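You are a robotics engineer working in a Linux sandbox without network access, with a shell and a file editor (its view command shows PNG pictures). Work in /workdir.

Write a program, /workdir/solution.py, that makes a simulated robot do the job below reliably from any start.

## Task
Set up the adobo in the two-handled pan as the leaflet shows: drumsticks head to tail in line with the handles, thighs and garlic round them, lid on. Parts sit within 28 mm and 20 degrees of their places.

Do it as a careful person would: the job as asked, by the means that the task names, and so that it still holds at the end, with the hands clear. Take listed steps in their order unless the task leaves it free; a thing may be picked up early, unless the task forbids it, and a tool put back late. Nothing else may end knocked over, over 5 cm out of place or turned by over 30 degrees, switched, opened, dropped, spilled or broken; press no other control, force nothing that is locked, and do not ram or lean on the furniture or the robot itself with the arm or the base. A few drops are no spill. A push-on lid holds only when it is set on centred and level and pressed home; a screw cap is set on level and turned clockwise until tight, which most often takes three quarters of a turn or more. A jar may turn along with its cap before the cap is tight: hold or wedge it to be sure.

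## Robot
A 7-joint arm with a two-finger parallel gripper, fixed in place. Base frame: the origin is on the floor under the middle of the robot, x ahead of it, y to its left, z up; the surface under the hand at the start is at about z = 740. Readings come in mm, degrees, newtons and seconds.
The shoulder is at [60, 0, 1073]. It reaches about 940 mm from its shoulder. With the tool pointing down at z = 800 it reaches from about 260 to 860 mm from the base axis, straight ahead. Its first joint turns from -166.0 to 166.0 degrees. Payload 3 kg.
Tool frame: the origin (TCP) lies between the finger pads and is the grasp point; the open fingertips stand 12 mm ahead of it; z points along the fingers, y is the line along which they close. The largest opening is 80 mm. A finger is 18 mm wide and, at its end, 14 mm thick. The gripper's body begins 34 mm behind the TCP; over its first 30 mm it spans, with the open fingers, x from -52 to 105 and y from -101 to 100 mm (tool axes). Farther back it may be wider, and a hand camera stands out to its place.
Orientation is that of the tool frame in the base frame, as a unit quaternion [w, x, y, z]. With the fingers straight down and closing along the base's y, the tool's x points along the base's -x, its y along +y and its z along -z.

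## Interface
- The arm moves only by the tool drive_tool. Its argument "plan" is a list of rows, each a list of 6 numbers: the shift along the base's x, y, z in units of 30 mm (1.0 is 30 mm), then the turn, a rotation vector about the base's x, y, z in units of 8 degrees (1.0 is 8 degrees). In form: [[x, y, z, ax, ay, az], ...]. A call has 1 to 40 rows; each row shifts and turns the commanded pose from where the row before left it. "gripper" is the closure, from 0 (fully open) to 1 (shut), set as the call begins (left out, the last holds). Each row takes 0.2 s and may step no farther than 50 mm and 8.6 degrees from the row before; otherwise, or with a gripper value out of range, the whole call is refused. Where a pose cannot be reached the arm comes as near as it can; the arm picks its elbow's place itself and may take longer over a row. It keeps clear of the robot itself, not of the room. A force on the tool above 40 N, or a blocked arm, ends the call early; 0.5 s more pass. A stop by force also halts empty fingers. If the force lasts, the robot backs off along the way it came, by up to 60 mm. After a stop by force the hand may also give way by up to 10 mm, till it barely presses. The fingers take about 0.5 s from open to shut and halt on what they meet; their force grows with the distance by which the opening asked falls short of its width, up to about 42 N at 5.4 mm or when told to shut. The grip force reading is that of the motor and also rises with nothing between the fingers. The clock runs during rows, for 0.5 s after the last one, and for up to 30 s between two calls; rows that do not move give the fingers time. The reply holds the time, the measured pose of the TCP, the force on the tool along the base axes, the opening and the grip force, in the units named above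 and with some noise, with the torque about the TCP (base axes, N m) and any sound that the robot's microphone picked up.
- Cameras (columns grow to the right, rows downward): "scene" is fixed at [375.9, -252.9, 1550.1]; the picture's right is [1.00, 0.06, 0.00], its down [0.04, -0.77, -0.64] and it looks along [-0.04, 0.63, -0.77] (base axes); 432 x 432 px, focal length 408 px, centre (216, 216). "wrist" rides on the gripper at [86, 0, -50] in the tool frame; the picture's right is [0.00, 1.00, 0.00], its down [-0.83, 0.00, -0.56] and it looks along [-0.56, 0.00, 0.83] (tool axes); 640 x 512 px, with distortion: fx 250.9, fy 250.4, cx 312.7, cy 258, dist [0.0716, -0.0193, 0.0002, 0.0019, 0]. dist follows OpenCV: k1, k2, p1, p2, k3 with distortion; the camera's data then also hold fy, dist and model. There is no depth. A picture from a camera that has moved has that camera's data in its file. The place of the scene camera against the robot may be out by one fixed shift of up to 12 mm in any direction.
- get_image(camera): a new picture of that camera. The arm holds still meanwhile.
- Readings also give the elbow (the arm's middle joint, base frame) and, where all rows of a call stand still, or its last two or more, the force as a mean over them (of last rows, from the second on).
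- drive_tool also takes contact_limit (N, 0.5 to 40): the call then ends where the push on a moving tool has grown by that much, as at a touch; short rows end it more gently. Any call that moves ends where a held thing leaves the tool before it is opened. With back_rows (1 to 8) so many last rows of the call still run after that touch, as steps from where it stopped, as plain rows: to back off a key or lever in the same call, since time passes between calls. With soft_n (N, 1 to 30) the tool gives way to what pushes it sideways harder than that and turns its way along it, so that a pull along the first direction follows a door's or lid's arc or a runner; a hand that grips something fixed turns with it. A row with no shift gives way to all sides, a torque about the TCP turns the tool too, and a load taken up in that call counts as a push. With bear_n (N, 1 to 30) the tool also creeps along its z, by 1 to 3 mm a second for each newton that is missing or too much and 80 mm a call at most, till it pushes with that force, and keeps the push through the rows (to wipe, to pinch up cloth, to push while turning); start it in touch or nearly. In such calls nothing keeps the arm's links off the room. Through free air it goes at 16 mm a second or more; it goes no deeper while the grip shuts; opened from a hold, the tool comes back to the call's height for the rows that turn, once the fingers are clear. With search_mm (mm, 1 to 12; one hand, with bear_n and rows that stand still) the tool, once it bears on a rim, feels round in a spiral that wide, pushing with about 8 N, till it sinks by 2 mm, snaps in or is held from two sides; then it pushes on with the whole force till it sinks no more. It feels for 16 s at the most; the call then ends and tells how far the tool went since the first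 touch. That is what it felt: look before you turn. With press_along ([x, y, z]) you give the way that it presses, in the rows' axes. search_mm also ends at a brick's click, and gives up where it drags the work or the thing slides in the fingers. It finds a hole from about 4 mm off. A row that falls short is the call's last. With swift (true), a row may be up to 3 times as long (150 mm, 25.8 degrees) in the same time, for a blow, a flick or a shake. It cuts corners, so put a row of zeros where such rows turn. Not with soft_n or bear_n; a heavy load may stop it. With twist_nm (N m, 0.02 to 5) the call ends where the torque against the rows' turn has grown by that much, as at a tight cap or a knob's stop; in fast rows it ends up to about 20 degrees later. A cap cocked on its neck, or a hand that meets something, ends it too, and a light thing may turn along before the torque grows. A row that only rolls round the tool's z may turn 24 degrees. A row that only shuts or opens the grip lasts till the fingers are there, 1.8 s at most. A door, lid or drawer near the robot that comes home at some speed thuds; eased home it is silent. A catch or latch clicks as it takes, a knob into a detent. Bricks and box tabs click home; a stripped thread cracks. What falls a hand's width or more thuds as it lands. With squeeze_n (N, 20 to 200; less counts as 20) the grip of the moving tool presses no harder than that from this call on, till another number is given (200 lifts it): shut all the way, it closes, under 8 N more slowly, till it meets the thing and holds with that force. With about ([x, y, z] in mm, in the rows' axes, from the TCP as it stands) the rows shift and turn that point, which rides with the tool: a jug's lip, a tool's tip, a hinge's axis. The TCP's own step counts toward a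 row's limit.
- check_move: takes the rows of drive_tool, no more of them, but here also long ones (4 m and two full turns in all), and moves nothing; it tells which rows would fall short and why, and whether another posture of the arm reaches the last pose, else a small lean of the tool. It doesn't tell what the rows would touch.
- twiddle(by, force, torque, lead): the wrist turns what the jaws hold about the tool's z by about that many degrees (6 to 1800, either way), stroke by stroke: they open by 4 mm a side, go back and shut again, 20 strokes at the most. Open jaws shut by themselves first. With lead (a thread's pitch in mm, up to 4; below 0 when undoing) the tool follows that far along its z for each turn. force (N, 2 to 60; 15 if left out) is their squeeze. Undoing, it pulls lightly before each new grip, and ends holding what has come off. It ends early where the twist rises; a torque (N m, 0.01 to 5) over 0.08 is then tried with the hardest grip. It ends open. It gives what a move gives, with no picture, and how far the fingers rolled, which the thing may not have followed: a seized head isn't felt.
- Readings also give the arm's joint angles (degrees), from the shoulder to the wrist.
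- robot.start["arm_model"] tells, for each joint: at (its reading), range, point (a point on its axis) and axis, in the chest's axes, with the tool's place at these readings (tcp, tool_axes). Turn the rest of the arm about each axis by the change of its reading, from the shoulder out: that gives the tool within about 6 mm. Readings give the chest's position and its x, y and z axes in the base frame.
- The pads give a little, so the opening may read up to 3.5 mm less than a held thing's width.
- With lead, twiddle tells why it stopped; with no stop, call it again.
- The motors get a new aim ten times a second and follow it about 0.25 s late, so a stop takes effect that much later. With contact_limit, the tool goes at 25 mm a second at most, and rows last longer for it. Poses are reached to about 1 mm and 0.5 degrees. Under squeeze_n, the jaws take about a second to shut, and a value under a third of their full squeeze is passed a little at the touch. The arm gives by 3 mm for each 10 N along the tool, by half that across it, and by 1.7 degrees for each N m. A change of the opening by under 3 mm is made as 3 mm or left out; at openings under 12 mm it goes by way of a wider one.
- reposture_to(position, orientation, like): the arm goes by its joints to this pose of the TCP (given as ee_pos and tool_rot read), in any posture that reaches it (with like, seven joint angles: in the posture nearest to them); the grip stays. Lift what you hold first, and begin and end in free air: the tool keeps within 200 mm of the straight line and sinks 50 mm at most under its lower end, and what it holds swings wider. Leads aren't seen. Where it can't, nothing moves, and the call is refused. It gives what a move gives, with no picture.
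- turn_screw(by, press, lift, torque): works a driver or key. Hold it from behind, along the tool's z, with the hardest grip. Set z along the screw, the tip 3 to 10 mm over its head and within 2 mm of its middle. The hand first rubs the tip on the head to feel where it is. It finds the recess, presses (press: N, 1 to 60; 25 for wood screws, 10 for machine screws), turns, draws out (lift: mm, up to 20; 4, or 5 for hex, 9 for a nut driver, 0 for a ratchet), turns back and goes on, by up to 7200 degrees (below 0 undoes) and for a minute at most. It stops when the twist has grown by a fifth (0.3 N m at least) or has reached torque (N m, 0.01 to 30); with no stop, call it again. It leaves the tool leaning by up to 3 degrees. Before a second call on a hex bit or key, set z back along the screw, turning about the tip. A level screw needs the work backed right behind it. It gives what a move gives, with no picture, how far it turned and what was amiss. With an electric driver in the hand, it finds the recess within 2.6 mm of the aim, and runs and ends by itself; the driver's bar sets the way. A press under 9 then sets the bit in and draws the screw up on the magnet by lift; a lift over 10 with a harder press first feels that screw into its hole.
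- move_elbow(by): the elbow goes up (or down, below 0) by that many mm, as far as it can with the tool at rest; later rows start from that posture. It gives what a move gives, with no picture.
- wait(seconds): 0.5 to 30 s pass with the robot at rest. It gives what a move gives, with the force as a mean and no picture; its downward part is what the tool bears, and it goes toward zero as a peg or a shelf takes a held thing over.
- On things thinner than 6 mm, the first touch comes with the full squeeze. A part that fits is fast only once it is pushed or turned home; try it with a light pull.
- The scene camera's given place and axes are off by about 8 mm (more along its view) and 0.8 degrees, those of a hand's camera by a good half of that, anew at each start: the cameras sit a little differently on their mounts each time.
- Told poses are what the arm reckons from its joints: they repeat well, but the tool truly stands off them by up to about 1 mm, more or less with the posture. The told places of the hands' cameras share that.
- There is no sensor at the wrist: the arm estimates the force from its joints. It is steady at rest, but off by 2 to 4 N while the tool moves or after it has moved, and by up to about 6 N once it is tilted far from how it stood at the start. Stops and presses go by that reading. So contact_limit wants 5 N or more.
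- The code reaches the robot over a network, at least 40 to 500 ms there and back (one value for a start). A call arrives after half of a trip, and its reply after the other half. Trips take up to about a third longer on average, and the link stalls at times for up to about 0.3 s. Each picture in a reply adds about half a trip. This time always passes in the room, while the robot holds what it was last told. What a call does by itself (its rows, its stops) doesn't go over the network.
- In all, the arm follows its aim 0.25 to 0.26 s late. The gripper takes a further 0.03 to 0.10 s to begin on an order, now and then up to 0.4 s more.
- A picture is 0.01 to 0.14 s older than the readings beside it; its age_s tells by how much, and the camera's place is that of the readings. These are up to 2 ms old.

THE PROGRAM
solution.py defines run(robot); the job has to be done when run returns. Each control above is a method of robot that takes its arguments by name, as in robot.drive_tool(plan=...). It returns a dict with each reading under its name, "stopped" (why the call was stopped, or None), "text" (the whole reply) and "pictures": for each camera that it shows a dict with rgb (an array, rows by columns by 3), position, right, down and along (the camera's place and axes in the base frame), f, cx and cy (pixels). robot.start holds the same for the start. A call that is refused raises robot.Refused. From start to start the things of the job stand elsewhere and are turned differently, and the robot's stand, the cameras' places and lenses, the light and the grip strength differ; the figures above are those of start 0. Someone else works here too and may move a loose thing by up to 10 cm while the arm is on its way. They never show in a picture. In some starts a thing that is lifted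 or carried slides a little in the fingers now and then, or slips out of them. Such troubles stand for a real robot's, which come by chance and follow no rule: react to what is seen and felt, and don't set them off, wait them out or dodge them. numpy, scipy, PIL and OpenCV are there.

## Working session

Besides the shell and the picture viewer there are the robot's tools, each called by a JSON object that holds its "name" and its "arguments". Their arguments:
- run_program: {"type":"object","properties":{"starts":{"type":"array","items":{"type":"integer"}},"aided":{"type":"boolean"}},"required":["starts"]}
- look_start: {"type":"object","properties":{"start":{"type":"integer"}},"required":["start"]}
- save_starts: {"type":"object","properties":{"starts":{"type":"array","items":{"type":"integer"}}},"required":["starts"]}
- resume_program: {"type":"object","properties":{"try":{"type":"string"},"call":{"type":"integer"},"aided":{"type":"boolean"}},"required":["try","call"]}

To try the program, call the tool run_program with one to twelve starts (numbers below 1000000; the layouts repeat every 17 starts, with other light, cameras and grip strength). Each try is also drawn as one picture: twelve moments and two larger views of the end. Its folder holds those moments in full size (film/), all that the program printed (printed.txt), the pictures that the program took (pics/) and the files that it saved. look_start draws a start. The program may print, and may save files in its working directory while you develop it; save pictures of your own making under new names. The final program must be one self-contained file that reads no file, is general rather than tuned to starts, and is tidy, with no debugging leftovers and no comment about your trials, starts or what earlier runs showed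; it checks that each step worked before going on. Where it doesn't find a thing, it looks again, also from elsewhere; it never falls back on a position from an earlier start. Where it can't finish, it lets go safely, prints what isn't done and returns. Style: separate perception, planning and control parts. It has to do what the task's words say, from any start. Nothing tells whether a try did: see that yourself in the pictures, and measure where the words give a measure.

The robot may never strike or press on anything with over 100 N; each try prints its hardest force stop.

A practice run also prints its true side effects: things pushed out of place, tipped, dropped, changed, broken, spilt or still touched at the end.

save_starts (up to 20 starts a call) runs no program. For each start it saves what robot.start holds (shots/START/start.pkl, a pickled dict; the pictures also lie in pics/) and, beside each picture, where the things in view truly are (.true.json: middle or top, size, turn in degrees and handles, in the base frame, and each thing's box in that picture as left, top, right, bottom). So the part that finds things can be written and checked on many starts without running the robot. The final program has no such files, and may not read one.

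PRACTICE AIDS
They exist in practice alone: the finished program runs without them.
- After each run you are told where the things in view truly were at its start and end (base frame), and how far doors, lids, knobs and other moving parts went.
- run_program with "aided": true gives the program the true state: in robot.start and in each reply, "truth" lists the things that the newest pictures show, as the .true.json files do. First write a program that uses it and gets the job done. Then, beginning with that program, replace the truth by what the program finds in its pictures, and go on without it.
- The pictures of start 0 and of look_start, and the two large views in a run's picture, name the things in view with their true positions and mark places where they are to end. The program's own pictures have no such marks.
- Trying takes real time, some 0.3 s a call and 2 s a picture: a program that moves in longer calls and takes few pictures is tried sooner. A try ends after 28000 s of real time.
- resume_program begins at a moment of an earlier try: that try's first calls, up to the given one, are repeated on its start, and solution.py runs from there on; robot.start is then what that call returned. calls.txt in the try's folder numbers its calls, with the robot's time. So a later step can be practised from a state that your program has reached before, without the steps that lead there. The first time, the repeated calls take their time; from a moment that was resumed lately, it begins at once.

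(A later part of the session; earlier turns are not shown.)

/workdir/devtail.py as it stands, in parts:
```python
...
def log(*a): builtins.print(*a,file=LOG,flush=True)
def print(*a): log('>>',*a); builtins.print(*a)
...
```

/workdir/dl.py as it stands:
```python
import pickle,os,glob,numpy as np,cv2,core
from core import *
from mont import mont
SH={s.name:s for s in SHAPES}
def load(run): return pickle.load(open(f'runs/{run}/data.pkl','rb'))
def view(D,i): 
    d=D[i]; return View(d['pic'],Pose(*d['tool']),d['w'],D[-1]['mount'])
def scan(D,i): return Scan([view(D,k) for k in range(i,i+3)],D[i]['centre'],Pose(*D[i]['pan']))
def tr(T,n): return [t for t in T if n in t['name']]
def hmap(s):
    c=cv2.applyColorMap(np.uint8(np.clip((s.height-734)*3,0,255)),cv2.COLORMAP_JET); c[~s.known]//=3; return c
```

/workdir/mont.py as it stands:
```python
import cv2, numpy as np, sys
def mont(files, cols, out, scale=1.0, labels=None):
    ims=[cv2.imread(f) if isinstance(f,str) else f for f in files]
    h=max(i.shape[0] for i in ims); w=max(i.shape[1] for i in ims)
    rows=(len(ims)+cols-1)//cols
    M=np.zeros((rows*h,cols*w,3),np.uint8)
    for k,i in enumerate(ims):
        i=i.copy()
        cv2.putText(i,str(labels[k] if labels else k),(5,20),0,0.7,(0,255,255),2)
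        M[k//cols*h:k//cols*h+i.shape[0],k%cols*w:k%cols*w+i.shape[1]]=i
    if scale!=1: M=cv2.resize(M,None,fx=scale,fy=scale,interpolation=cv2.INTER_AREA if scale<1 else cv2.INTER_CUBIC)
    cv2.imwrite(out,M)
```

{"name": "run_program", "arguments": {"starts": [36,37,38,39,40,41,42,43,44,45,46,47]}}

```text
start 36: the program ran to its end; ended at 930 s after 426 calls; force stops 0; side effects: none; picture: runs/013_start36/film.png
truly, at the start (base frame, mm): two handled pan middle [335.0, 478.0, 775.0], turned -46.0 degrees; seasoned chicken drumstick middle [424.0, 166.0, 763.0], turned -45.0 degrees; seasoned chicken drumstick middle [488.0, 239.0, 763.0], turned -40.0 degrees; seasoned chicken drumstick middle [535.0, 296.0, 763.0], turned -40.0 degrees; seasoned chicken thigh middle [574.0, 358.0, 761.0], turned 50.0 degrees; whole garlic head middle [531.0, 122.0, 764.0], turned -40.0 degrees; seasoned chicken thigh middle [644.0, 301.0, 761.0], turned 50.0 degrees; whole garlic head middle [588.0, 191.0, 764.0], turned -40.0 degrees; knobbed pan lid middle [40.0, 715.0, 771.0], turned -118.0 degrees; white enamel tray middle [545.0, 252.0, 747.0], turned -40.0 degrees; adobo leaflet middle [552.0, 725.0, 873.0], turned -45.0 degrees
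truly, at the end (base frame, mm): two handled pan middle [335.0, 478.0, 775.0], turned -46.0 degrees; seasoned chicken drumstick middle [336.0, 479.0, 763.0], turned -137.0 degrees; seasoned chicken drumstick middle [293.0, 521.0, 763.0], turned 45.0 degrees; seasoned chicken drumstick middle [374.0, 438.0, 763.0], turned 44.0 degrees; seasoned chicken thigh middle [399.0, 539.0, 761.0], turned -47.0 degrees; whole garlic head middle [263.0, 553.0, 764.0], turned 19.0 degrees; seasoned chicken thigh middle [271.0, 416.0, 761.0], turned 142.0 degrees; whole garlic head middle [406.0, 405.0, 764.0], turned -102.0 degrees; knobbed pan lid middle [335.0, 480.0, 835.0], turned -149.0 degrees
Looking again: the garlic is not where it was.
Looking again: the garlic is not where it was.
Looking again: the hand met something on its way down to the garlic.
Looking again: the garlic is not where it was.
Looking again: the hand met something on its way down to the garlic.
The adobo is laid out and the lid is on.

start 37: the program ran to its end; ended at 1090 s after 513 calls; force stops 0; side effects: none; picture: runs/013_start37/film.png
truly, at the start (base frame, mm): two handled pan middle [294.0, 413.0, 775.0], turned -45.0 degrees; seasoned chicken drumstick middle [384.0, 152.0, 763.0], turned -45.0 degrees; seasoned chicken drumstick middle [437.0, 204.0, 763.0], turned -45.0 degrees; seasoned chicken drumstick middle [489.0, 256.0, 763.0], turned -45.0 degrees; seasoned chicken thigh middle [534.0, 315.0, 761.0], turned 45.0 degrees; whole garlic head middle [457.0, 74.0, 764.0], turned -10.0 degrees; seasoned chicken thigh middle [598.0, 251.0, 761.0], turned 45.0 degrees; whole garlic head middle [534.0, 115.0, 765.0], turned 1.0 degrees; knobbed pan lid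 middle [5.0, 679.0, 771.0], turned -84.0 degrees
truly, at the end (base frame, mm): two handled pan middle [294.0, 413.0, 775.0], turned -45.0 degrees; seasoned chicken drumstick middle [293.0, 413.0, 763.0], turned -135.0 degrees; seasoned chicken drumstick middle [256.0, 453.0, 763.0], turned 46.0 degrees; seasoned chicken drumstick middle [334.0, 373.0, 763.0], turned 47.0 degrees; seasoned chicken thigh middle [358.0, 477.0, 761.0], turned -44.0 degrees; whole garlic head middle [366.0, 341.0, 764.0], turned 62.0 degrees; seasoned chicken thigh middle [230.0, 350.0, 761.0], turned 136.0 degrees; whole garlic head middle [219.0, 484.0, 764.0], turned -162.0 degrees; knobbed pan lid middle [295.0, 415.0, 835.0], turned -118.0 degrees; adobo leaflet middle [539.0, 684.0, 873.0], turned -50.0 degrees
Looking again: the garlic is not where it was.
Looking again: the fingers did not close on the garlic.
Looking again: the garlic is not where it was.
Looking again: the fingers did not close on the garlic.
Looking again: the hand met something on its way down to the garlic.
Looking again: the hand met something on its way down to the garlic.
Looking again: the hand met something on its way down to the garlic.
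Looking again: the garlic is not where it was.
Looking again: the hand met something on its way down to the garlic.
Looking again: the hand met something on its way down to the garlic.
Looking again: the garlic is not where it was.
The adobo is laid out and the lid is on.

start 38: the program ran to its end; ended at 617 s after 269 calls; force stops 0; side effects: none; picture: runs/013_start38/film.png
truly, at the start (base frame, mm): two handled pan middle [275.0, 429.0, 775.0], turned -41.0 degrees; seasoned chicken drumstick middle [384.0, 152.0, 763.0], turned -45.0 degrees; seasoned chicken drumstick middle [437.0, 204.0, 763.0], turned -45.0 degrees; seasoned chicken drumstick middle [489.0, 256.0, 763.0], turned -45.0 degrees; seasoned chicken thigh middle [534.0, 315.0, 761.0], turned 45.0 degrees; whole garlic head middle [439.0, 60.0, 765.0], turned 71.0 degrees; seasoned chicken thigh middle [598.0, 251.0, 761.0], turned 45.0 degrees; whole garlic head middle [553.0, 133.0, 765.0], turned -40.0 degrees; knobbed pan lid middle [-2.0, 699.0, 771.0], turned -92.0 degrees; white enamel tray middle [495.0, 212.0, 747.0], turned -45.0 degrees; adobo leaflet middle [458.0, 720.0, 873.0], turned -41.0 degrees
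truly, at the end (base frame, mm): two handled pan middle [275.0, 429.0, 775.0], turned -41.0 degrees; seasoned chicken drumstick middle [273.0, 428.0, 763.0], turned -131.0 degrees; seasoned chicken drumstick middle [233.0, 462.0, 763.0], turned 46.0 degrees; seasoned chicken drumstick middle [318.0, 391.0, 763.0], turned 50.0 degrees; seasoned chicken thigh middle [334.0, 494.0, 761.0], turned -43.0 degrees; whole garlic head middle [194.0, 491.0, 764.0], turned -78.0 degrees; seasoned chicken thigh middle [215.0, 360.0, 761.0], turned 140.0 degrees; whole garlic head middle [353.0, 363.0, 764.0], turned 29.0 degrees; knobbed pan lid middle [275.0, 428.0, 835.0], turned -123.0 degrees; adobo leaflet middle [458.0, 720.0, 873.0], turned -41.0 degrees
Looking again: the hand met something on its way down to the garlic.
Looking again: the hand met something on its way down to the garlic.
Looking again: the garlic is not where it was.
The adobo is laid out and the lid is on.

start 39: the program ran to its end; ended at 469 s after 191 calls; force stops 0; side effects: none; picture: runs/013_start39/film.png
truly, at the start (base frame, mm): two handled pan middle [320.0, 527.0, 775.0], turned 139.0 degrees; seasoned chicken drumstick middle [431.0, 251.0, 763.0], turned -52.0 degrees; seasoned chicken drumstick middle [489.0, 297.0, 763.0], turned -52.0 degrees; seasoned chicken drumstick middle [547.0, 342.0, 763.0], turned -52.0 degrees; seasoned chicken thigh middle [599.0, 395.0, 761.0], turned 38.0 degrees; whole garlic head middle [506.0, 173.0, 764.0], turned -52.0 degrees; seasoned chicken thigh middle [654.0, 324.0, 761.0], turned 38.0 degrees; whole garlic head middle [576.0, 228.0, 764.0], turned -52.0 degrees; knobbed pan lid middle [28.0, 798.0, 771.0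], turned -178.0 degrees; white enamel tray middle [548.0, 298.0, 747.0], turned -52.0 degrees
truly, at the end (base frame, mm): two handled pan middle [320.0, 527.0, 775.0], turned 139.0 degrees; seasoned chicken drumstick middle [321.0, 527.0, 763.0], turned -129.0 degrees; seasoned chicken drumstick middle [277.0, 567.0, 763.0], turned 50.0 degrees; seasoned chicken drumstick middle [364.0, 492.0, 763.0], turned 57.0 degrees; seasoned chicken thigh middle [379.0, 596.0, 761.0], turned -38.0 degrees; whole garlic head middle [244.0, 597.0, 764.0], turned -5.0 degrees; seasoned chicken thigh middle [264.0, 459.0, 761.0], turned 143.0 degrees; whole garlic head middle [398.0, 459.0, 764.0], turned 26.0 degrees; knobbed pan lid middle [320.0, 527.0, 835.0], turned 154.0 degrees
The adobo is laid out and the lid is on.

start 40: the program ran to its end; ended at 696 s after 307 calls; force stops 0; side effects: none; picture: runs/013_start40/film.png
truly, at the start (base frame, mm): two handled pan middle [286.0, 431.0, 775.0], turned -42.0 degrees; seasoned chicken drumstick middle [395.0, 163.0, 763.0], turned -47.0 degrees; seasoned chicken drumstick middle [449.0, 213.0, 763.0], turned -47.0 degrees; seasoned chicken drumstick middle [504.0, 263.0, 763.0], turned -47.0 degrees; seasoned chicken thigh middle [551.0, 319.0, 761.0], turned 43.0 degrees; whole garlic head middle [478.0, 70.0, 764.0], turned -121.0 degrees; seasoned chicken thigh middle [612.0, 253.0, 761.0], turned 43.0 degrees; whole garlic head middle [542.0, 152.0, 764.0], turned -47.0 degrees; knobbed pan lid middle [4.0, 691.0, 771.0], turned -121.0 degrees; white enamel tray middle [508.0, 218.0, 747.0], turned -47.0 degrees
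truly, at the end (base frame, mm): two handled pan middle [286.0, 431.0, 775.0], turned -42.0 degrees; seasoned chicken drumstick middle [284.0, 431.0, 763.0], turned -131.0 degrees; seasoned chicken drumstick middle [245.0, 468.0, 763.0], turned 50.0 degrees; seasoned chicken drumstick middle [331.0, 394.0, 763.0], turned 50.0 degrees; seasoned chicken thigh middle [347.0, 498.0, 761.0], turned -42.0 degrees; whole garlic head middle [210.0, 499.0, 764.0], turned -103.0 degrees; seasoned chicken thigh middle [226.0, 363.0, 761.0], turned 138.0 degrees; whole garlic head middle [364.0, 362.0, 764.0], turned -60.0 degrees; knobbed pan lid middle [286.0, 432.0, 835.0], turned -152.0 degrees; adobo leaflet middle [487.0, 721.0, 873.0], turned -50.0 degrees
Looking again: the hand met something on its way down to the garlic.
Looking again: the hand met something on its way down to the garlic.
Looking again: the hand met something on its way down to the garlic.
Looking again: the hand met something on its way down to the garlic.
Looking again: the hand met something on its way down to the garlic.
Looking again: the garlic is not where it was.
The adobo is laid out and the lid is on.

start 41: the program ran to its end; ended at 390 s after 191 calls; force stops 0; side effects: none; picture: runs/013_start41/film.png
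truly, at the start (base frame, mm): two handled pan middle [389.0, 526.0, 775.0], turned -46.0 degrees; seasoned chicken drumstick middle [513.0, 247.0, 763.0], turned -40.0 degrees; seasoned chicken drumstick middle [561.0, 304.0, 763.0], turned -40.0 degrees; seasoned chicken drumstick middle [608.0, 361.0, 763.0], turned -40.0 degrees; seasoned chicken thigh middle [648.0, 422.0, 761.0], turned 50.0 degrees; whole garlic head middle [579.0, 167.0, 764.0], turned 160.0 degrees; seasoned chicken thigh middle [717.0, 365.0, 761.0], turned 50.0 degrees; whole garlic head middle [660.0, 255.0, 764.0], turned -40.0 degrees; knobbed pan lid middle [98.0, 808.0, 771.0], turned -136.0 degrees
truly, at the end (base frame, mm): two handled pan middle [389.0, 526.0, 775.0], turned -46.0 degrees; seasoned chicken drumstick middle [389.0, 524.0, 763.0], turned -134.0 degrees; seasoned chicken drumstick middle [352.0, 566.0, 763.0], turned 46.0 degrees; seasoned chicken drumstick middle [431.0, 487.0, 763.0], turned 48.0 degrees; seasoned chicken thigh middle [450.0, 587.0, 761.0], turned -46.0 degrees; whole garlic head middle [318.0, 599.0, 764.0], turned -155.0 degrees; seasoned chicken thigh middle [326.0, 460.0, 761.0], turned 137.0 degrees; whole garlic head middle [461.0, 452.0, 764.0], turned 35.0 degrees; knobbed pan lid middle [389.0, 526.0, 835.0], turned -165.0 degrees
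The adobo is laid out and the lid is on.

start 42: the program ran to its end; ended at 512 s after 223 calls; force stops 0; side effects: none; picture: runs/013_start42/film.png
truly, at the start (base frame, mm): two handled pan middle [360.0, 421.0, 775.0], turned -44.0 degrees; seasoned chicken drumstick middle [469.0, 149.0, 763.0], turned -44.0 degrees; seasoned chicken drumstick middle [521.0, 202.0, 763.0], turned -44.0 degrees; seasoned chicken drumstick middle [572.0, 255.0, 763.0], turned -44.0 degrees; seasoned chicken thigh middle [616.0, 314.0, 761.0], turned 46.0 degrees; whole garlic head middle [568.0, 84.0, 764.0], turned -82.0 degrees; seasoned chicken thigh middle [681.0, 252.0, 761.0], turned 46.0 degrees; whole garlic head middle [617.0, 147.0, 764.0], turned -44.0 degrees; knobbed pan lid middle [73.0, 664.0, 771.0], turned -164.0 degrees
truly, at the end (base frame, mm): two handled pan middle [360.0, 421.0, 775.0], turned -44.0 degrees; seasoned chicken drumstick middle [359.0, 419.0, 763.0], turned -132.0 degrees; seasoned chicken drumstick middle [321.0, 458.0, 763.0], turned 48.0 degrees; seasoned chicken drumstick middle [405.0, 386.0, 763.0], turned 54.0 degrees; seasoned chicken thigh middle [418.0, 485.0, 761.0], turned -39.0 degrees; whole garlic head middle [285.0, 491.0, 764.0], turned -79.0 degrees; seasoned chicken thigh middle [301.0, 353.0, 761.0], turned 142.0 degrees; whole garlic head middle [434.0, 350.0, 764.0], turned 18.0 degrees; knobbed pan lid middle [360.0, 422.0, 835.0], turned 161.0 degrees
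Looking again: the garlic is not where it was.
Looking again: the garlic is not where it was.
The adobo is laid out and the lid is on.

start 43: the program ran to its end; ended at 419 s after 197 calls; force stops 0; side effects: none; picture: runs/013_start43/film.png
truly, at the start (base frame, mm): two handled pan middle [315.0, 547.0, 775.0], turned -49.0 degrees; seasoned chicken drumstick middle [401.0, 243.0, 763.0], turned -43.0 degrees; seasoned chicken drumstick middle [452.0, 297.0, 763.0], turned -43.0 degrees; seasoned chicken drumstick middle [503.0, 351.0, 763.0], turned -43.0 degrees; seasoned chicken thigh middle [546.0, 410.0, 761.0], turned 47.0 degrees; whole garlic head middle [506.0, 193.0, 764.0], turned -15.0 degrees; seasoned chicken thigh middle [611.0, 348.0, 761.0], turned 47.0 degrees; whole garlic head middle [549.0, 242.0, 764.0], turned -43.0 degrees; knobbed pan lid middle [84.0, 816.0, 771.0], turned 135.0 degrees; white enamel tray middle [510.0, 306.0, 747.0], turned -43.0 degrees
truly, at the end (base frame, mm): two handled pan middle [315.0, 547.0, 775.0], turned -49.0 degrees; seasoned chicken drumstick middle [314.0, 548.0, 763.0], turned -139.0 degrees; seasoned chicken drumstick middle [281.0, 585.0, 763.0], turned 42.0 degrees; seasoned chicken drumstick middle [352.0, 505.0, 763.0], turned 44.0 degrees; seasoned chicken thigh middle [381.0, 605.0, 761.0], turned -46.0 degrees; whole garlic head middle [247.0, 625.0, 764.0], turned 11.0 degrees; seasoned chicken thigh middle [248.0, 487.0, 761.0], turned 132.0 degrees; whole garlic head middle [382.0, 471.0, 764.0], turned -1.0 degrees; knobbed pan lid middle [317.0, 548.0, 835.0], turned 111.0 degrees
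The adobo is laid out and the lid is on.

start 44: the program ran to its end; ended at 742 s after 341 calls; force stops 0; side effects: none; picture: runs/013_start44/film.png
truly, at the start (base frame, mm): two handled pan middle [348.0, 600.0, 775.0], turned -46.0 degrees; seasoned chicken drumstick middle [446.0, 307.0, 763.0], turned -50.0 degrees; seasoned chicken drumstick middle [502.0, 354.0, 763.0], turned -50.0 degrees; seasoned chicken drumstick middle [559.0, 402.0, 763.0], turned -50.0 degrees; seasoned chicken thigh middle [609.0, 456.0, 761.0], turned 40.0 degrees; whole garlic head middle [523.0, 199.0, 764.0], turned 37.0 degrees; seasoned chicken thigh middle [667.0, 387.0, 761.0], turned 40.0 degrees; whole garlic head middle [592.0, 289.0, 764.0], turned -50.0 degrees; knobbed pan lid middle [82.0, 822.0, 771.0], turned -37.0 degrees
truly, at the end (base frame, mm): two handled pan middle [348.0, 600.0, 775.0], turned -46.0 degrees; seasoned chicken drumstick middle [349.0, 599.0, 763.0], turned -135.0 degrees; seasoned chicken drumstick middle [308.0, 638.0, 763.0], turned 39.0 degrees; seasoned chicken drumstick middle [390.0, 561.0, 763.0], turned 50.0 degrees; seasoned chicken thigh middle [412.0, 660.0, 761.0], turned -43.0 degrees; whole garlic head middle [419.0, 525.0, 764.0], turned -157.0 degrees; seasoned chicken thigh middle [288.0, 537.0, 761.0], turned 138.0 degrees; whole garlic head middle [277.0, 675.0, 764.0], turned -4.0 degrees; knobbed pan lid middle [349.0, 600.0, 835.0], turned -61.0 degrees
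Looking again: the garlic is not where it was.
Looking again: the garlic is not where it was.
Looking again: the garlic is not where it was.
Looking again: the garlic is not where it was.
The adobo is laid out and the lid is on.

start 45: the program ran to its end; ended at 509 s after 253 calls; force stops 0; side effects: none; picture: runs/013_start45/film.png
truly, at the start (base frame, mm): two handled pan middle [506.0, 193.0, 775.0], turned -92.0 degrees; seasoned chicken drumstick middle [385.0, -75.0, 763.0], turned -94.0 degrees; seasoned chicken drumstick middle [459.0, -79.0, 763.0], turned -94.0 degrees; seasoned chicken drumstick middle [533.0, -84.0, 763.0], turned -94.0 degrees; seasoned chicken thigh middle [606.0, -79.0, 761.0], turned -4.0 degrees; whole garlic head middle [389.0, -183.0, 764.0], turned -94.0 degrees; seasoned chicken thigh middle [601.0, -169.0, 761.0], turned -4.0 degrees; whole garlic head middle [504.0, -192.0, 764.0], turned -123.0 degrees; knobbed pan lid middle [479.0, 594.0, 771.0], turned -144.0 degrees; white enamel tray middle [504.0, -118.0, 747.0], turned -94.0 degrees; adobo leaflet middle [853.0, 154.0, 873.0], turned -84.0 degrees
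truly, at the end (base frame, mm): two handled pan middle [506.0, 193.0, 775.0], turned -92.0 degrees; seasoned chicken drumstick middle [504.0, 193.0, 763.0], turned 179.0 degrees; seasoned chicken drumstick middle [507.0, 247.0, 763.0], turned -2.0 degrees; seasoned chicken drumstick middle [506.0, 135.0, 763.0], turned 3.0 degrees; seasoned chicken thigh middle [595.0, 189.0, 761.0], turned -91.0 degrees; whole garlic head middle [502.0, 296.0, 764.0], turned -174.0 degrees; seasoned chicken thigh middle [415.0, 197.0, 761.0], turned 89.0 degrees; whole garlic head middle [501.0, 90.0, 764.0], turned -22.0 degrees; knobbed pan lid middle [507.0, 194.0, 835.0], turned -176.0 degrees; adobo leaflet middle [853.0, 154.0, 873.0], turned -84.0 degrees
Looking again: the hand met something on its way down to the garlic.
Looking again: the hand met something on its way down to the garlic.
The adobo is laid out and the lid is on.

start 46: the program ran to its end; ended at 1205 s after 548 calls; force stops 2, the hardest at 40 N; side effects: none; picture: runs/013_start46/film.png
truly, at the start (base frame, mm): two handled pan middle [325.0, 410.0, 775.0], turned -40.0 degrees; seasoned chicken drumstick middle [421.0, 133.0, 763.0], turned -45.0 degrees; seasoned chicken drumstick middle [481.0, 189.0, 763.0], turned 131.0 degrees; seasoned chicken drumstick middle [526.0, 237.0, 763.0], turned -45.0 degrees; seasoned chicken thigh middle [572.0, 295.0, 761.0], turned 45.0 degrees; whole garlic head middle [490.0, 27.0, 764.0], turned 32.0 degrees; seasoned chicken thigh middle [635.0, 231.0, 761.0], turned 45.0 degrees; whole garlic head middle [569.0, 127.0, 764.0], turned -45.0 degrees; knobbed pan lid middle [33.0, 673.0, 771.0], turned -73.0 degrees
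truly, at the end (base frame, mm): two handled pan middle [325.0, 410.0, 775.0], turned -40.0 degrees; seasoned chicken drumstick middle [325.0, 410.0, 763.0], turned -129.0 degrees; seasoned chicken drumstick middle [283.0, 448.0, 763.0], turned 47.0 degrees; seasoned chicken drumstick middle [370.0, 375.0, 763.0], turned 54.0 degrees; seasoned chicken thigh middle [382.0, 476.0, 761.0], turned -37.0 degrees; whole garlic head middle [251.0, 475.0, 764.0], turned -91.0 degrees; seasoned chicken thigh middle [269.0, 340.0, 761.0], turned 142.0 degrees; whole garlic head middle [526.0, 94.0, 762.0], turned -61.0 degrees; knobbed pan lid middle [326.0, 410.0, 835.0], turned -108.0 degrees; adobo leaflet middle [617.0, 597.0, 873.0], turned -36.0 degrees
Looking again: the hand met something on its way down to the garlic.
Looking again: the hand met something on its way down to the garlic.
Looking again: the hand met something on its way down to the garlic.
Looking again: the hand met something on its way down to the garlic.
Looking again: the hand met something on its way down to the garlic.
Looking again: the hand met something on its way down to the garlic.
Looking again: the garlic is not where it was.
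Looking again: the garlic is not where it was.
Looking again: the garlic is not where it was.
Looking again: the garlic is not where it was.
Looking again: the garlic is not where it was.
Looking again: the garlic is not where it was.
Looking again: the garlic is not where it was.
Looking again: the garlic is not where it was.
Not done: garlic at (100, 0).

start 47: the program ran to its end; ended at 458 s after 207 calls; force stops 0; side effects: none; picture: runs/013_start47/film.png
truly, at the start (base frame, mm): two handled pan middle [608.0, 100.0, 775.0], turned -93.0 degrees; seasoned chicken drumstick middle [488.0, -193.0, 763.0], turned -89.0 degrees; seasoned chicken drumstick middle [562.0, -192.0, 763.0], turned -89.0 degrees; seasoned chicken drumstick middle [636.0, -190.0, 763.0], turned -89.0 degrees; seasoned chicken thigh middle [709.0, -179.0, 761.0], turned 1.0 degrees; whole garlic head middle [502.0, -301.0, 764.0], turned -89.0 degrees; seasoned chicken thigh middle [711.0, -268.0, 761.0], turned 1.0 degrees; whole garlic head middle [612.0, -295.0, 764.0], turned 85.0 degrees; knobbed pan lid middle [580.0, 499.0, 771.0], turned -117.0 degrees; white enamel tray middle [610.0, -226.0, 747.0], turned -89.0 degrees
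truly, at the end (base frame, mm): two handled pan middle [608.0, 100.0, 775.0], turned -93.0 degrees; seasoned chicken drumstick middle [608.0, 101.0, 763.0], turned 178.0 degrees; seasoned chicken drumstick middle [611.0, 150.0, 763.0], turned -2.0 degrees; seasoned chicken drumstick middle [619.0, 48.0, 763.0], turned 8.0 degrees; seasoned chicken thigh middle [701.0, 95.0, 761.0], turned -92.0 degrees; whole garlic head middle [613.0, 203.0, 764.0], turned -31.0 degrees; seasoned chicken thigh middle [521.0, 102.0, 761.0], turned 91.0 degrees; whole garlic head middle [603.0, -4.0, 764.0], turned 36.0 degrees; knobbed pan lid middle [609.0, 101.0, 835.0], turned -150.0 degrees
Looking again: the garlic is not where it was.
The adobo is laid out and the lid is on.
```

```bash
cd /workdir; cat > gl.py <<'E'
"""gl.py run [from-regex] : compact log from first match"""
import sys,re
L=open(f'/workdir/runs/{sys.argv[1]}/log.txt').read().split('\n')
k=next(i for i,l in enumerate(L) if re.search(sys.argv[2],l)) if len(sys.argv)>2 else 0
n=int(sys.argv[3]) if len(sys.argv)>3 else 999
keep=sys.argv[4] if len(sys.argv)>4 else 'dtg'
for l in ([L[0]] if k else [])+L[k:k+n]:
    l=re.sub(r'the force on the tool changed.*?got','touch',l); l=re.sub(r'\[[-\d\., ]{35,}\] \[\]','',l)
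    if l.startswith('scan'):
        l=re.sub(r' [dt]\[[^\]]*fit0\.[0-4]\d\]','',l); l=re.sub(r' \[\d[^\]]*\] -?\d+\.\d others',' o',l,1)
        for c in 'dtg':
            if c not in keep: l=re.sub(rf' {c}\([^\)]*\)','',l)
    if l.startswith('   over') and 'False' in l: continue
    print(re.sub(r'\s+',' ',l).replace('-0.','0').replace('Looking again: ',''))
E
python3 gl.py 013_start46 'PLAN g' 200 g
```

```text
scan 6 call 18 [522. 207.] o 0 6s g(489,26,764 y-180 t0 m0.86) g(568,126,764 y20 t0 m0.74)
PLAN g(489,26,764 y-180 t0 m0.86) -> (-100, 0) cost 2.0 grip 0.1 at [ 0. 0 -3.] z 762 skew 60 lean [0 0.] open 58 w 42 | place [-103. 0 783.] tilt 0 z 781 lean [0 0.] yaw 57>56 55s
 hover 39 True
 ! 155 stopped in row 3: touch [489.8, 25.1, 766.2] [02, -1.3, 0.4] 58.8 
>> the hand met something on its way down to the garlic.
scan 40 call 164 [489. 26.] o 4 2s g(567,126,764 y0 t0 m0.65) g(490,26,764 y-120 t0 m0.86)
scan 43 call 170 pan o 5 11s
PLAN g(490,26,764 y-120 t0 m0.86) -> (-100, 0) cost 2.1 grip 0.1 at [ 0. 0. -3.] z 762 skew 30 lean [0 0.] open 59 w 43 | place [-103. 0. 783.] tilt 0 z 781 lean [0 0.] yaw 87>56 35s
 hover 46 True
 ! 175 stopped in row 3: the force on the tool passed its limit at 40 N (the readings are from after the stop); the commanded pose is now the measured one [489.7, 26.1, 766.3] [05, 02, 0.8] 58.7 
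>> the hand met something on its way down to the garlic.
scan 47 call 184 [490. 26.] o 5 2s g(567,126,764 y-100 t0 m0.68) g(489,27,764 y20 t0 m0.81)
scan 50 call 190 pan o 17 8s
PLAN g(489,27,764 y20 t0 m0.81) -> (-100, 0) cost 2.0 grip 0.0 at [ 0. 0 -3.] z 762 skew 55 lean [0 0.] open 58 w 42 | place [-103. 0. 783.] tilt 0 z 781 lean [0 0.] yaw 71>56 24s
 hover 53 True
 ! 195 stopped in row 3: touch [489.1, 26.2, 766.3] [-1.1, -1.0, 2.0] 58.7 
>> the hand met something on its way down to the garlic.
scan 54 call 204 [489. 26.] o 17 9s g(567,126,764 y122 t0 m0.64) g(490,26,764 y60 t0 m0.85)
scan 57 call 210 pan o 2 13s d[58,1,761 y92 t10 m0.73 fit0.53]
PLAN g(490,26,764 y60 t0 m0.85) -> (-100, 0) cost 2.0 grip 0.1 at [ 0. 0. -2.] z 762 skew -15 lean [0 0.] open 59 w 43 | place [-103. 0 783.] tilt 0 z 781 lean [0 0.] yaw 42>56 23s
 hover 60 True
 ! 215 stopped in row 3: the force on the tool passed its limit at 40 N (the readings are from after the stop); the commanded pose is now the measured one [489.6, 25.3, 766.0] [-1.7, -1.2, 01] 58.7 
>> the hand met something on its way down to the garlic.
scan 61 call 224 [490. 26.] o 2 4s g(568,126,764 y180 t0 m0.70) g(490,26,764 y20 t0 m0.85)
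scan 64 call 230 pan o 3 12s
PLAN g(490,26,764 y20 t0 m0.85) -> (-100, 0) cost 2.0 grip 0.1 at [0 0. -2.] z 762 skew 10 lean [0 0.] open 58 w 42 | place [-103. 0 783.] tilt 0 z 781 lean [0 0.] yaw 26>56 31s
 hover 67 True
 ! 235 stopped in row 3: touch [490.1, 24.8, 766.3] [-1.1, -1.2, 1.4] 58.7 
>> the hand met something on its way down to the garlic.
scan 68 call 244 [490. 26.] o 3 3s g(568,126,764 y-160 t0 m0.76) g(489,26,764 y20 t0 m0.82)
scan 71 call 250 pan o 0 6s d[57,2,761 y95 t10 m0.78 fit0.56]
PLAN g(489,26,764 y20 t0 m0.82) -> (-100, 0) cost 2.1 grip 0.1 at [0 0. -2.] z 762 skew 85 lean [0 0.] open 58 w 42 | place [-103. 0. 783.] tilt 0 z 781 lean [0 0.] yaw 101>56 18s
 hover 74 True
 ! 255 stopped in row 3: touch [490.0, 26.7, 766.3] [01, 05, 0.2] 58.7 
>> the hand met something on its way down to the garlic.
scan 75 call 264 [489. 27.] o 0 4s g(568,126,764 y100 t0 m0.65) g(490,26,764 y60 t0 m0.84)
scan 78 call 270 pan o 5 8s
PLAN g(490,26,764 y60 t0 m0.84) -> (-100, 0) cost 2.1 grip 0.1 at [ 0. 0 -3.] z 762 skew 60 lean [0 0.] open 58 w 42 | place [-103. 0. 783.] tilt 0 z 781 lean [0 0.] yaw 117>56 11s
 hover 81 True
 closed 276 44.9 18.2 [-1.5, -1.7, 1.4]
scan 83 call 292 pan o 2 6s d[58,2,761 y93 t9 m0.79 fit0.50] d[-60,2,761 y92 t11 m0.77 fit0.54] g[-103,4,764 y-139 t0 m0.73 fit0.16]
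PLAN g(568,126,764 y100 t0 m0.65) -> (100, 0) cost 2.3 grip 0.1 at [0 0. -3.] z 762 skew 20 lean [0 0.] open 59 w 43 | place [103. 0 783.] tilt 0 z 781 lean [0 0.] yaw 106>95 10s
 hover 86 False
>> the garlic is not where it was.
scan 87 call 302 [567. 126.] o 2 3s g(526,91,760 y-38 t107 m0.75)
scan 90 call 308 pan o 4 7s g[-98,9,761 y144 t44 m0.56 fit2.20]
PLAN g[-98,9,761 y144 t44 m0.56 fit2.20] -> (-100, 0) cost 10.0 grip 4.5 at [-7. 7. 6.] z 771 skew 19 lean [10. 7.] open 53 w 37 | place [-103. 0. 797.] tilt 19 z 805 lean [ 0 -16.] yaw 55>177 4s
 hover 93 False
>> the garlic is not where it was.
scan 94 call 318 pan o 5 9s g[-101,-1,764 y2 t0 m0.60 fit0.05]
scan 97 call 324 pan o 12 4s g[-97,7,761 y120 t46 m0.64 fit2.28]
PLAN g[-97,7,761 y120 t46 m0.64 fit2.28] -> (-100, 0) cost 11.0 grip 6.6 at [4. 6. 4.] z 769 skew 30 lean [10. 13.] open 50 w 39 | place [-103. 0 785.] tilt 21 z 790 lean [-10. -5.] yaw 42>71 1s
 hover 100 False
 closed 330 40.0 18.1 [02, -1.9, 0.1]
scan 102 call 346 pan o 4 4s g[-95,4,763 y41 t25 m0.59 fit1.27]
PLAN g[-95,4,763 y41 t25 m0.59 fit1.27] -> (-100, 0) cost 10.2 grip 6.6 at [2. 7. 3.] z 769 skew -70 lean [10. 13.] open 55 w 40 | place [-103. 0. 782.] tilt 20 z 787 lean [-10. 0.] yaw 44>71 2s
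 hover 105 False
>> the garlic is not where it was.
scan 106 call 356 pan o 2 4s d[58,2,761 y92 t10 m0.69 fit0.53] g[-92,12,762 y119 t42 m0.52 fit2.10]
scan 109 call 362 pan o 1 4s g[-101,9,755 y176 t125 m0.54 fit6.23]
PLAN g[-101,9,755 y176 t125 m0.54 fit6.23] -> tray cost 27.8 grip 6.3 at [ -2. 12. -10.] z 770 skew -32 lean [0 13.] open 43 w 34 | place [295. -52. 804.] tilt 62 z 810 lean [ 30. -45.] yaw 36>-18 3s
 hover 112 False
>> the garlic is not where it was.
scan 113 call 372 pan o 8 4s g[-99,8,754 y179 t131 m0.62 fit6.53]
scan 116 call 378 pan o 10 4s g[-93,12,763 y105 t35 m0.62 fit1.77]
PLAN g[-93,12,763 y105 t35 m0.62 fit1.77] -> (-100, 0) cost 9.9 grip 7.2 at [0. 8. 4.] z 770 skew 41 lean [10. 13.] open 51 w 40 | place [-103. 0. 776.] tilt 19 z 782 lean [0 0.] yaw 38>71 2s
 hover 119 False
>> the garlic is not where it was.
scan 120 call 388 pan o 3 4s d[58,1,760 y93 t10 m0.74 fit0.54] g[-100,7,764 y-139 t0 m0.69 fit0.23]
scan 123 call 394 pan o 1 4s g[-100,9,754 y-178 t122 m0.58 fit6.11]
PLAN g[-100,9,754 y-178 t122 m0.58 fit6.11] -> tray cost 29.0 grip 6.9 at [ -3. 11. -10.] z 769 skew -29 lean [10. 13.] open 49 w 33 | place [296. -52. 804.] tilt 65 z 810 lean [ 30. -45.] yaw 46>-18 3s
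 hover 126 False
 closed 400 39.9 18.3 [0.1, 08, 01]
scan 127 call 415 [512. 191.] o 1 3s g(529,173,764 y-80 t0 m0.81) g(527,88,762 y-19 t86 m0.73)
PLAN g(529,173,764 y-80 t0 m0.81) -> (-100, 0) cost 2.1 grip 0.0 at [ 0. 0 -3.] z 762 skew 35 lean [0 0.] open 59 w 43 | place [-103. 0. 783.] tilt 0 z 781 lean [0 0.] yaw 115>56 4s
 hover 130 True
 closed 421 41.9 18.8 [-1.1, 09, 0.7]
scan 132 call 437 pan o 4 4s d[57,2,761 y96 t9 m0.71 fit0.55] g[-93,4,762 y113 t46 m0.57 fit2.29]
PLAN g[-93,4,762 y113 t46 m0.57 fit2.29] -> (-100, 0) cost 10.4 grip 6.5 at [5. 6. 2.] z 769 skew 39 lean [10. 13.] open 54 w 40 | place [-103. 0 782.] tilt 23 z 787 lean [-10. 0.] yaw 44>71 3s
 hover 135 False
 closed 443 39.8 19.4 [04, -1.7, 01]
scan 137 call 459 pan o 7 4s g[-100,1,764 y-121 t0 m0.66 fit0.05]
PLAN g(527,88,762 y-19 t86 m0.73) -> (100, 0) cost 6.4 grip 2.3 at [ 1. 1. -5.] z 762 skew -60 lean [45. 0] open 56 w 40 | place [103. 0 776.] tilt 23 z 772 lean [-30. 10.] yaw 90>110 4s
 hover 140 False
>> the garlic is not where it was.
scan 141 call 469 [534. 72.] o 7 2s g(525,92,761 y-65 t97 m0.71)
scan 144 call 475 pan o 3 4s d[57,2,762 y95 t10 m0.75 fit0.53] g[-95,9,762 y127 t48 m0.55 fit2.38]
PLAN g[-95,9,762 y127 t48 m0.55 fit2.38] -> (-100, 0) cost 9.4 grip 4.1 at [-7. 6. 6.] z 772 skew 37 lean [10. 7.] open 53 w 37 | place [-103. 0. 791.] tilt 24 z 800 lean [-20. -10.] yaw 57>71 3s
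 hover 147 False
 closed 481 37.9 18.6 [0.5, -1.3, 3.1]
scan 149 call 497 pan o 5 5s g[-91,6,761 y122 t55 m0.56 fit2.73]
PLAN g[-91,6,761 y122 t55 m0.56 fit2.73] -> (-100, 0) cost 10.7 grip 5.2 at [2. 9. 1.] z 769 skew 31 lean [10. 13.] open 54 w 38 | place [-103. 0 794.] tilt 24 z 798 lean [-20. -10.] yaw 45>70 3s
 hover 152 False
>> the garlic is not where it was.
scan 153 call 507 pan o 7 6s d[57,1,761 y94 t10 m0.80 fit0.52] g[-95,-0,763 y-100 t16 m0.60 fit0.81]
scan 156 call 513 pan o 15 4s g[-98,2,755 y167 t128 m0.58 fit6.41]
PLAN g[-98,2,755 y167 t128 m0.58 fit6.41] -> tray cost 29.0 grip 6.9 at [-8. 9. -9.] z 769 skew -6 lean [10. 13.] open 48 w 32 | place [298. -70. 798.] tilt 70 z 805 lean [ 0 -45.] yaw 53>13 3s
 hover 159 False
>> the garlic is not where it was.
scan 160 call 523 pan o 1 6s d[-56,1,761 y88 t10 m0.76 fit0.51] g[-90,5,761 y105 t51 m0.57 fit2.55]
scan 163 call 529 pan o 13 7s g[-98,1,764 y-160 t0 m0.74 fit0.10]
PLAN none
 lid 166 (array([ 33. , 672.8]), array([0.1, 5.1]))
 lid 167 (array([ 33.2, 672.8]), array([ 0.2, 0 ]))
 closed 536 39.1 32.7 [07, 03, 0.8]
 ! 539 stopped in row 3: touch [325.5, 410.8, 858.4] [03, -1.3, -5.3] 39.1 
 lid 168 (array([325.8, 410.2]), array([01, 0.9]))
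>> Not done: garlic at (100, 0).
real 1787
/workdir/gl.py:10: DeprecationWarning: 'count' is passed as positional argument
  l=re.sub(r' [dt]\[[^\]]*fit0\.[0-4]\d\]','',l); l=re.sub(r' \[\d[^\]]*\] -?\d+\.\d others',' o',l,1)
```

```bash
cd /workdir && sed -i 's/ o.,l,1)/ o'"'"',l,count=1)/' gl.py && python3 - <<'E'
from dl import *
D=load('013_start46')
ims=[D[i]['pic']['rgb'][...,::-1] for i in (46,81,86,90,91,93)]
mont(ims,3,'tmp/a.png',0.75,labels=(46,81,86,90,91,93))
import json
T=json.load(open(glob.glob('shots/1/pics/*scene*.true.json')[0])); print([t for t in T if 'tray' in t['name']])
E
```

```text
Traceback (most recent call last):
  File "<stdin>", line 6, in <module>
TypeError: string indices must be integers, not 'str'
```

View /workdir/tmp/a.png

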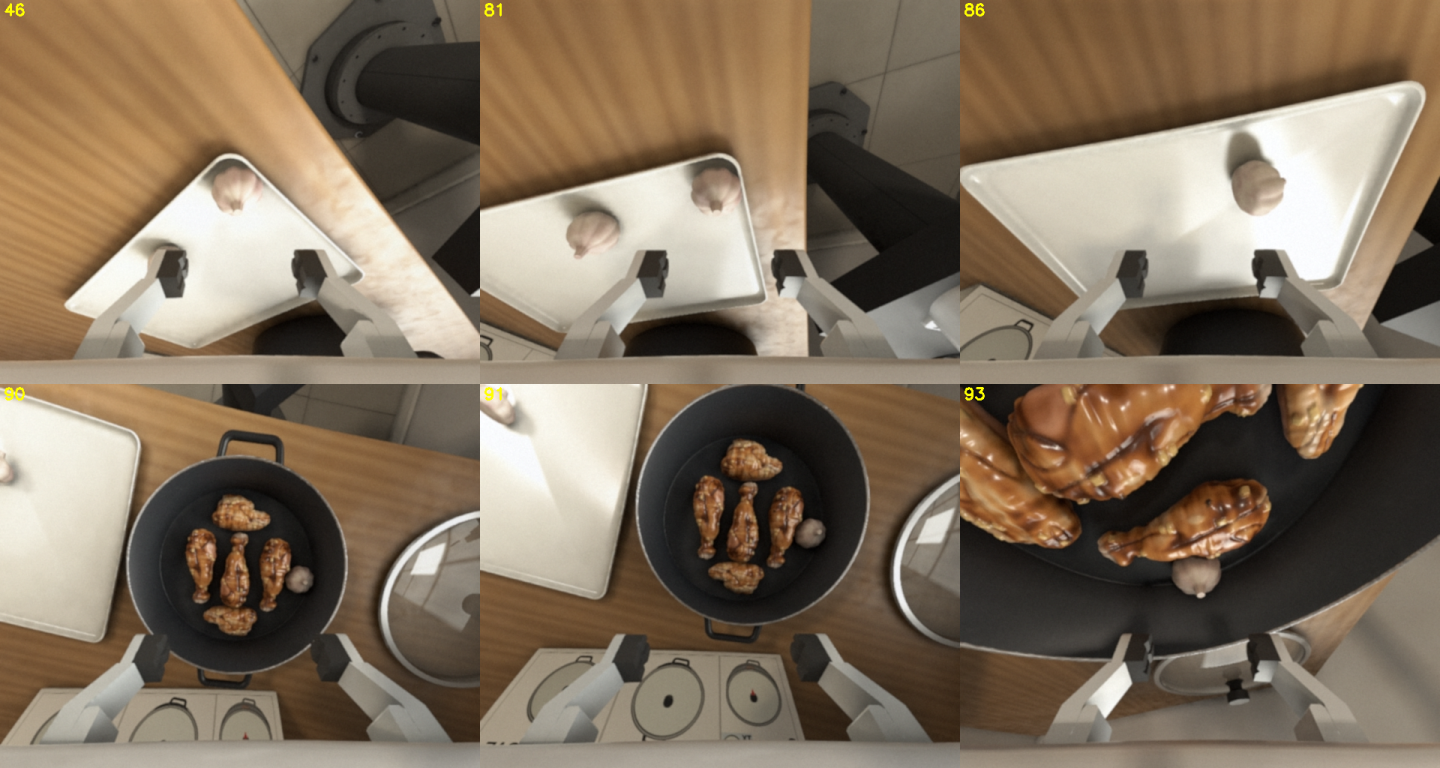

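```bash
cd /workdir && python3 - <<'E'
import json,glob
for s in (1,2,3):
    T=json.load(open(glob.glob(f'shots/{s}/pics/*scene*.true.json')[0])); T=T if isinstance(T,list) else T['things']; print([t for t in T if 'tray' in t['name']])
E
for s in 36 37; do python3 gl.py 013_start$s 'PLAN g' 200 g | cut -c1-150 | grep -v '^scan.* pan o [0-9]* [0-9]*s$' | sed 's/cost.*lean \[0 0.\] open/open/' | head -48; echo; done
```

```text
[{'name': 'white enamel tray', 'centre': [614.0, 234.0, 747.0], 'size': [240.0, 340.0, 14.0], 'yaw': -51.0, 'tilt': 0, 'foot_top_z': [740.0, 754.0], 'box': [234, 130, 361, 209]}]
[{'name': 'white enamel tray', 'centre': [545.0, 252.0, 747.0], 'size': [240.0, 340.0, 14.0], 'yaw': -40.0, 'tilt': 0, 'foot_top_z': [740.0, 754.0], 'box': [186, 101, 302, 175]}]
[{'name': 'white enamel tray', 'centre': [495.0, 212.0, 747.0], 'size': [240.0, 340.0, 14.0], 'yaw': -45.0, 'tilt': 0, 'foot_top_z': [740.0, 754.0], 'box': [157, 244, 422, 402]}]
scan 6 call 18 [548. 272.] o 0 25s g(531,122,764 y20 t0 m0.84) g(588,193,764 y80 t0 m0.79)
PLAN g(531,124,764 y60 t0 m0.61) -> (-100, 0) open 58 w 42 | place [-103. 0 784.] tilt 0 z 7
 hover 48 True
 closed 174 41.6 17.7 [0.7, 0.9, 1.1]
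scan 50 call 190 pan o 6 8s g[-104,-0,764 y-154 t0 m0.81 fit0.14]
PLAN g(588,192,764 y60 t0 m0.86) -> (100, 0) open 58 w 42 | place [103. 0 784.] tilt 0 z 781 
 hover 53 False
>> the garlic is not where it was.
scan 54 call 200 [588. 192.] o 6 9s g(587,196,757 y-122 t105 m0.72)
scan 57 call 206 pan o 16 6s g[-103,2,764 y-34 t0 m0.84 fit0.14]
PLAN g(587,196,757 y-122 t105 m0.72) -> tray cost 11.6 grip 1.0 at [-1. 4. -5.] z 761 skew 75 lean [20. 0] open 58 w 42 | place [316. -46. 794.] tilt 
 hover 60 True
 closed 212 41.6 17.7 [2.4, 1.2, 01]
scan 61 call 227 [519. 225.] o 16 3s g(522,193,764 y-140 t0 m0.84)
PLAN g(522,193,764 y-140 t0 m0.84) -> (100, 0) open 59 w 43 | place [103. 0 784.] tilt 0 z 
 hover 64 True
 closed 233 41.9 16.7 [0.7, 0.3, 1.3]
scan 66 call 249 pan o 8 8s g[107,-1,756 y66 t114 m0.66 fit5.70] g[-95,4,759 y129 t66 m0.57 fit3.30]
PLAN g[-95,4,759 y129 t66 m0.57 fit3.30] -> tray cost 15.6 grip 7.5 at [ 2. 12. 0.] z 771 skew 30 lean [10. 7.] open 52 w 36 | place [316. -46. 809.] 
 hover 69 False
>> the garlic is not where it was.
scan 70 call 259 pan o 32 6s g[106,-0,755 y66 t115 m0.66 fit5.73] g[-102,1,764 y-34 t0 m0.84 fit0.08] t[0,-89,760 y-170 t0 m0.89 fit0.51]
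scan 73 call 265 pan o 13 9s g[103,-1,755 y51 t122 m0.71 fit6.11] g[-104,1,764 y-14 t0 m0.85 fit0.15]
PLAN g[103,-1,755 y51 t122 m0.71 fit6.11] -> tray cost 33.2 grip 8.4 at [ -3. 9. -13.] z 770 skew -35 lean [-10. 7.] open 52 w 36 | place [316. -46. 8
 hover 76 True
 closed 271 40.6 17.3 [2.0, 2.7, 2.0]
scan 77 call 286 [535. 225.] o 13 4s g(531,227,766 y116 t71 m0.90)
PLAN g(531,227,766 y116 t71 m0.90) -> (100, 0) cost 5.6 grip 2.3 at [ 0. 1. -4.] z 765 skew 89 lean [45. 0] open 59 w 43 | place [103. 0 784.] tilt 4 
 hover 80 True
 ! 291 stopped in row 2: touch [536.9, 229.9, 776.2] [01, 1.0, 3.3] 60.2 
>> the hand met something on its way down to the garlic.
scan 81 call 300 [545. 234.] o 13 3s g(528,226,766 y120 t65 m0.89)
scan 84 call 306 pan o 28 4s g[-99,5,762 y124 t45 m0.70 fit2.26]
PLAN g[-99,5,762 y124 t45 m0.70 fit2.26] -> (-100, 0) cost 11.3 grip 7.1 at [-1. 6. 4.] z 770 skew 28 lean [10. 13.] open 48 w 39 | place [-103. 0 785
 hover 87 False
>> the garlic is not where it was.
scan 88 call 316 pan o 12 6s g[-102,-2,764 y7 t0 m0.78 fit0.10]
scan 91 call 322 pan o 3 7s g[-96,5,761 y130 t55 m0.60 fit2.76]
PLAN g[-96,5,761 y130 t55 m0.60 fit2.76] -> (-100, 0) cost 14.5 grip 8.8 at [-6. 6. 3.] z 769 skew 32 lean [10. 13.] open 52 w 38 | place [-103. 0 797
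 hover 94 False
 ! 327 stopped in row 1: touch [276.1, 546.2, 790.5] [0.5, 1.7, 1.5] 51.2 
>> the hand met something on its way down to the garlic.
scan 95 call 336 pan o 17 4s g[-98,6,762 y126 t47 m0.67 fit2.33]
scan 98 call 342 pan o 9 6s g[-103,-0,764 y-34 t0 m0.85 fit0.09]
PLAN g(528,226,766 y120 t65 m0.89) -> (100, 0) cost 4.9 grip 1.7 at [ 0. 4. -6.] z 767 skew 90 lean [32. 0] open 59 w 43 | place [103. 0 775.] tilt 9 
 hover 101 True
 closed 348 41.9 16.9 [02, 1.9, 2.1]
scan 103 call 364 pan o 24 4s g[-104,0,764 y-34 t0 m0.88 fit0.13] g[104,-6,756 y54 t121 m0.67 fit6.06]

scan 6 call 18 [479. 228.] o 0 13s g(457,73,764 y20 t0 m0.77) g(536,114,764 y40 t0 m0.76)
PLAN g(457,73,764 y20 t0 m0.77) -> (-100, 0) open 58 w 42 | place [-103. 0. 783.] tilt 0 z 
 hover 34 True
 closed 134 41.9 17.3 [0.5, -1.4, 0.9]
scan 36 call 150 pan o 0 10s g[-103,1,755 y-177 t127 m0.77 fit6.34]
PLAN g[-103,1,755 y-177 t127 m0.77 fit6.34] -> tray cost 29.3 grip 6.5 at [ -5. 8. -10.] z 767 skew -31 lean [0 13.] open 49 w 35 | place [279. -56. 8
 hover 39 True
 closed 156 40.5 17.7 [0.4, 07, 1.8]
scan 40 call 171 [457. 189.] o 0 4s g(535,113,764 y160 t0 m0.83) g(401,148,764 y-27 t84 m0.63)
PLAN g(535,113,764 y160 t0 m0.83) -> (-100, 0) open 59 w 43 | place [-103. 0. 783.] tilt 0 z
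 hover 43 True
 closed 177 44.9 15.6 [0.6, -2.5, 1.6]
scan 45 call 193 pan o 12 14s g[-101,-2,764 y-95 t0 m0.75 fit0.08]
PLAN g(401,148,764 y-27 t84 m0.63) -> (100, 0) cost 12.0 grip 7.6 at [ 5. 9. -2.] z 772 skew -75 lean [45. 19.] open 55 w 39 | place [103. -3. 776.] t
 hover 48 False
>> the garlic is not where it was.
reposture 200 [58.3, -27.1, -51.5, 140.2, 30.0, 64.4, -90.2] [19.2, -21.4, 0.5, 138.2, 0.3, 63.1, 01] None
scan 49 call 206 [412. 127.] o 0 6s g(374,186,762 y-22 t103 m0.78)
scan 52 call 212 pan o 0 10s g[-103,1,755 y167 t125 m0.70 fit6.25]
PLAN g[-103,1,755 y167 t125 m0.70 fit6.25] -> tray cost 29.5 grip 7.4 at [ 1. 13. -7.] z 769 skew -14 lean [10. 13.] open 43 w 32 | place [279. -56. 7
 hover 55 True
 closed 218 40.0 16.9 [0.1, 0.2, 1.4]
>> the fingers did not close on the garlic.
scan 56 call 227 pan o 0 9s g[-103,0,764 y-93 t0 m0.76 fit0.12]
scan 59 call 233 pan o 0 7s g[-96,9,764 y145 t46 m0.67 fit2.29]
PLAN g[-96,9,764 y145 t46 m0.67 fit2.29] -> (-100, 0) cost 8.9 grip 3.3 at [-6. 6. 3.] z 770 skew 15 lean [10. 7.] open 54 w 38 | place [-103. 0 797.]
 hover 62 False
>> the garlic is not where it was.
scan 63 call 243 pan o 0 11s g[-101,2,755 y139 t125 m0.70 fit6.27]
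scan 66 call 249 pan o 0 9s g[-102,3,756 y148 t123 m0.68 fit6.16]
PLAN g[-102,3,756 y148 t123 m0.68 fit6.16] -> tray cost 27.4 grip 6.4 at [-4. 12. -7.] z 770 skew 0 lean [0 13.] open 46 w 32 | place [279. -56. 798.]
 hover 69 True
 closed 255 40.0 18.4 [02, 03, 2.0]
>> the fingers did not close on the garlic.
scan 70 call 264 pan o 0 5s g[-102,3,755 y152 t126 m0.71 fit6.30]
scan 73 call 270 pan o 0 5s g[-103,0,764 y-115 t0 m0.76 fit0.11]
PLAN g(374,186,762 y-22 t103 m0.78) -> tray cost 12.9 grip 2.3 at [ 1. 1. -5.] z 764 skew -45 lean [45. 0.] open 54 w 38 | place [279. -56. 813.] tilt
 hover 76 True
 ! 275 stopped in row 2: touch [383.1, 179.0, 777.3] [1.9, -1.5, 0.2] 54.1 
>> the hand met something on its way down to the garlic.
scan 77 call 284 [384. 170.] o 0 4s g(374,186,761 y-21 t109 m0.80)
scan 80 call 290 pan o 0 8s g[-102,1,764 y-136 t0 m0.76 fit0.07]
PLAN g(374,186,761 y-21 t109 m0.80) -> tray cost 13.9 grip 3.0 at [ 4. 5. -4.] z 768 skew -45 lean [45. 0.] open 54 w 38 | place [279. -56. 810.] tilt
 hover 83 True
 ! 295 stopped in row 2: touch [382.8, 178.1, 776.9] [0.6, -2.4, 0.4] 54.1 
>> the hand met something on its way down to the garlic.
scan 84 call 304 [386. 168.] o 0 3s g(374,186,762 y-22 t105 m0.82)
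scan 87 call 310 pan o 0 6s g[-103,1,764 y-115 t0 m0.81 fit0.12]
```

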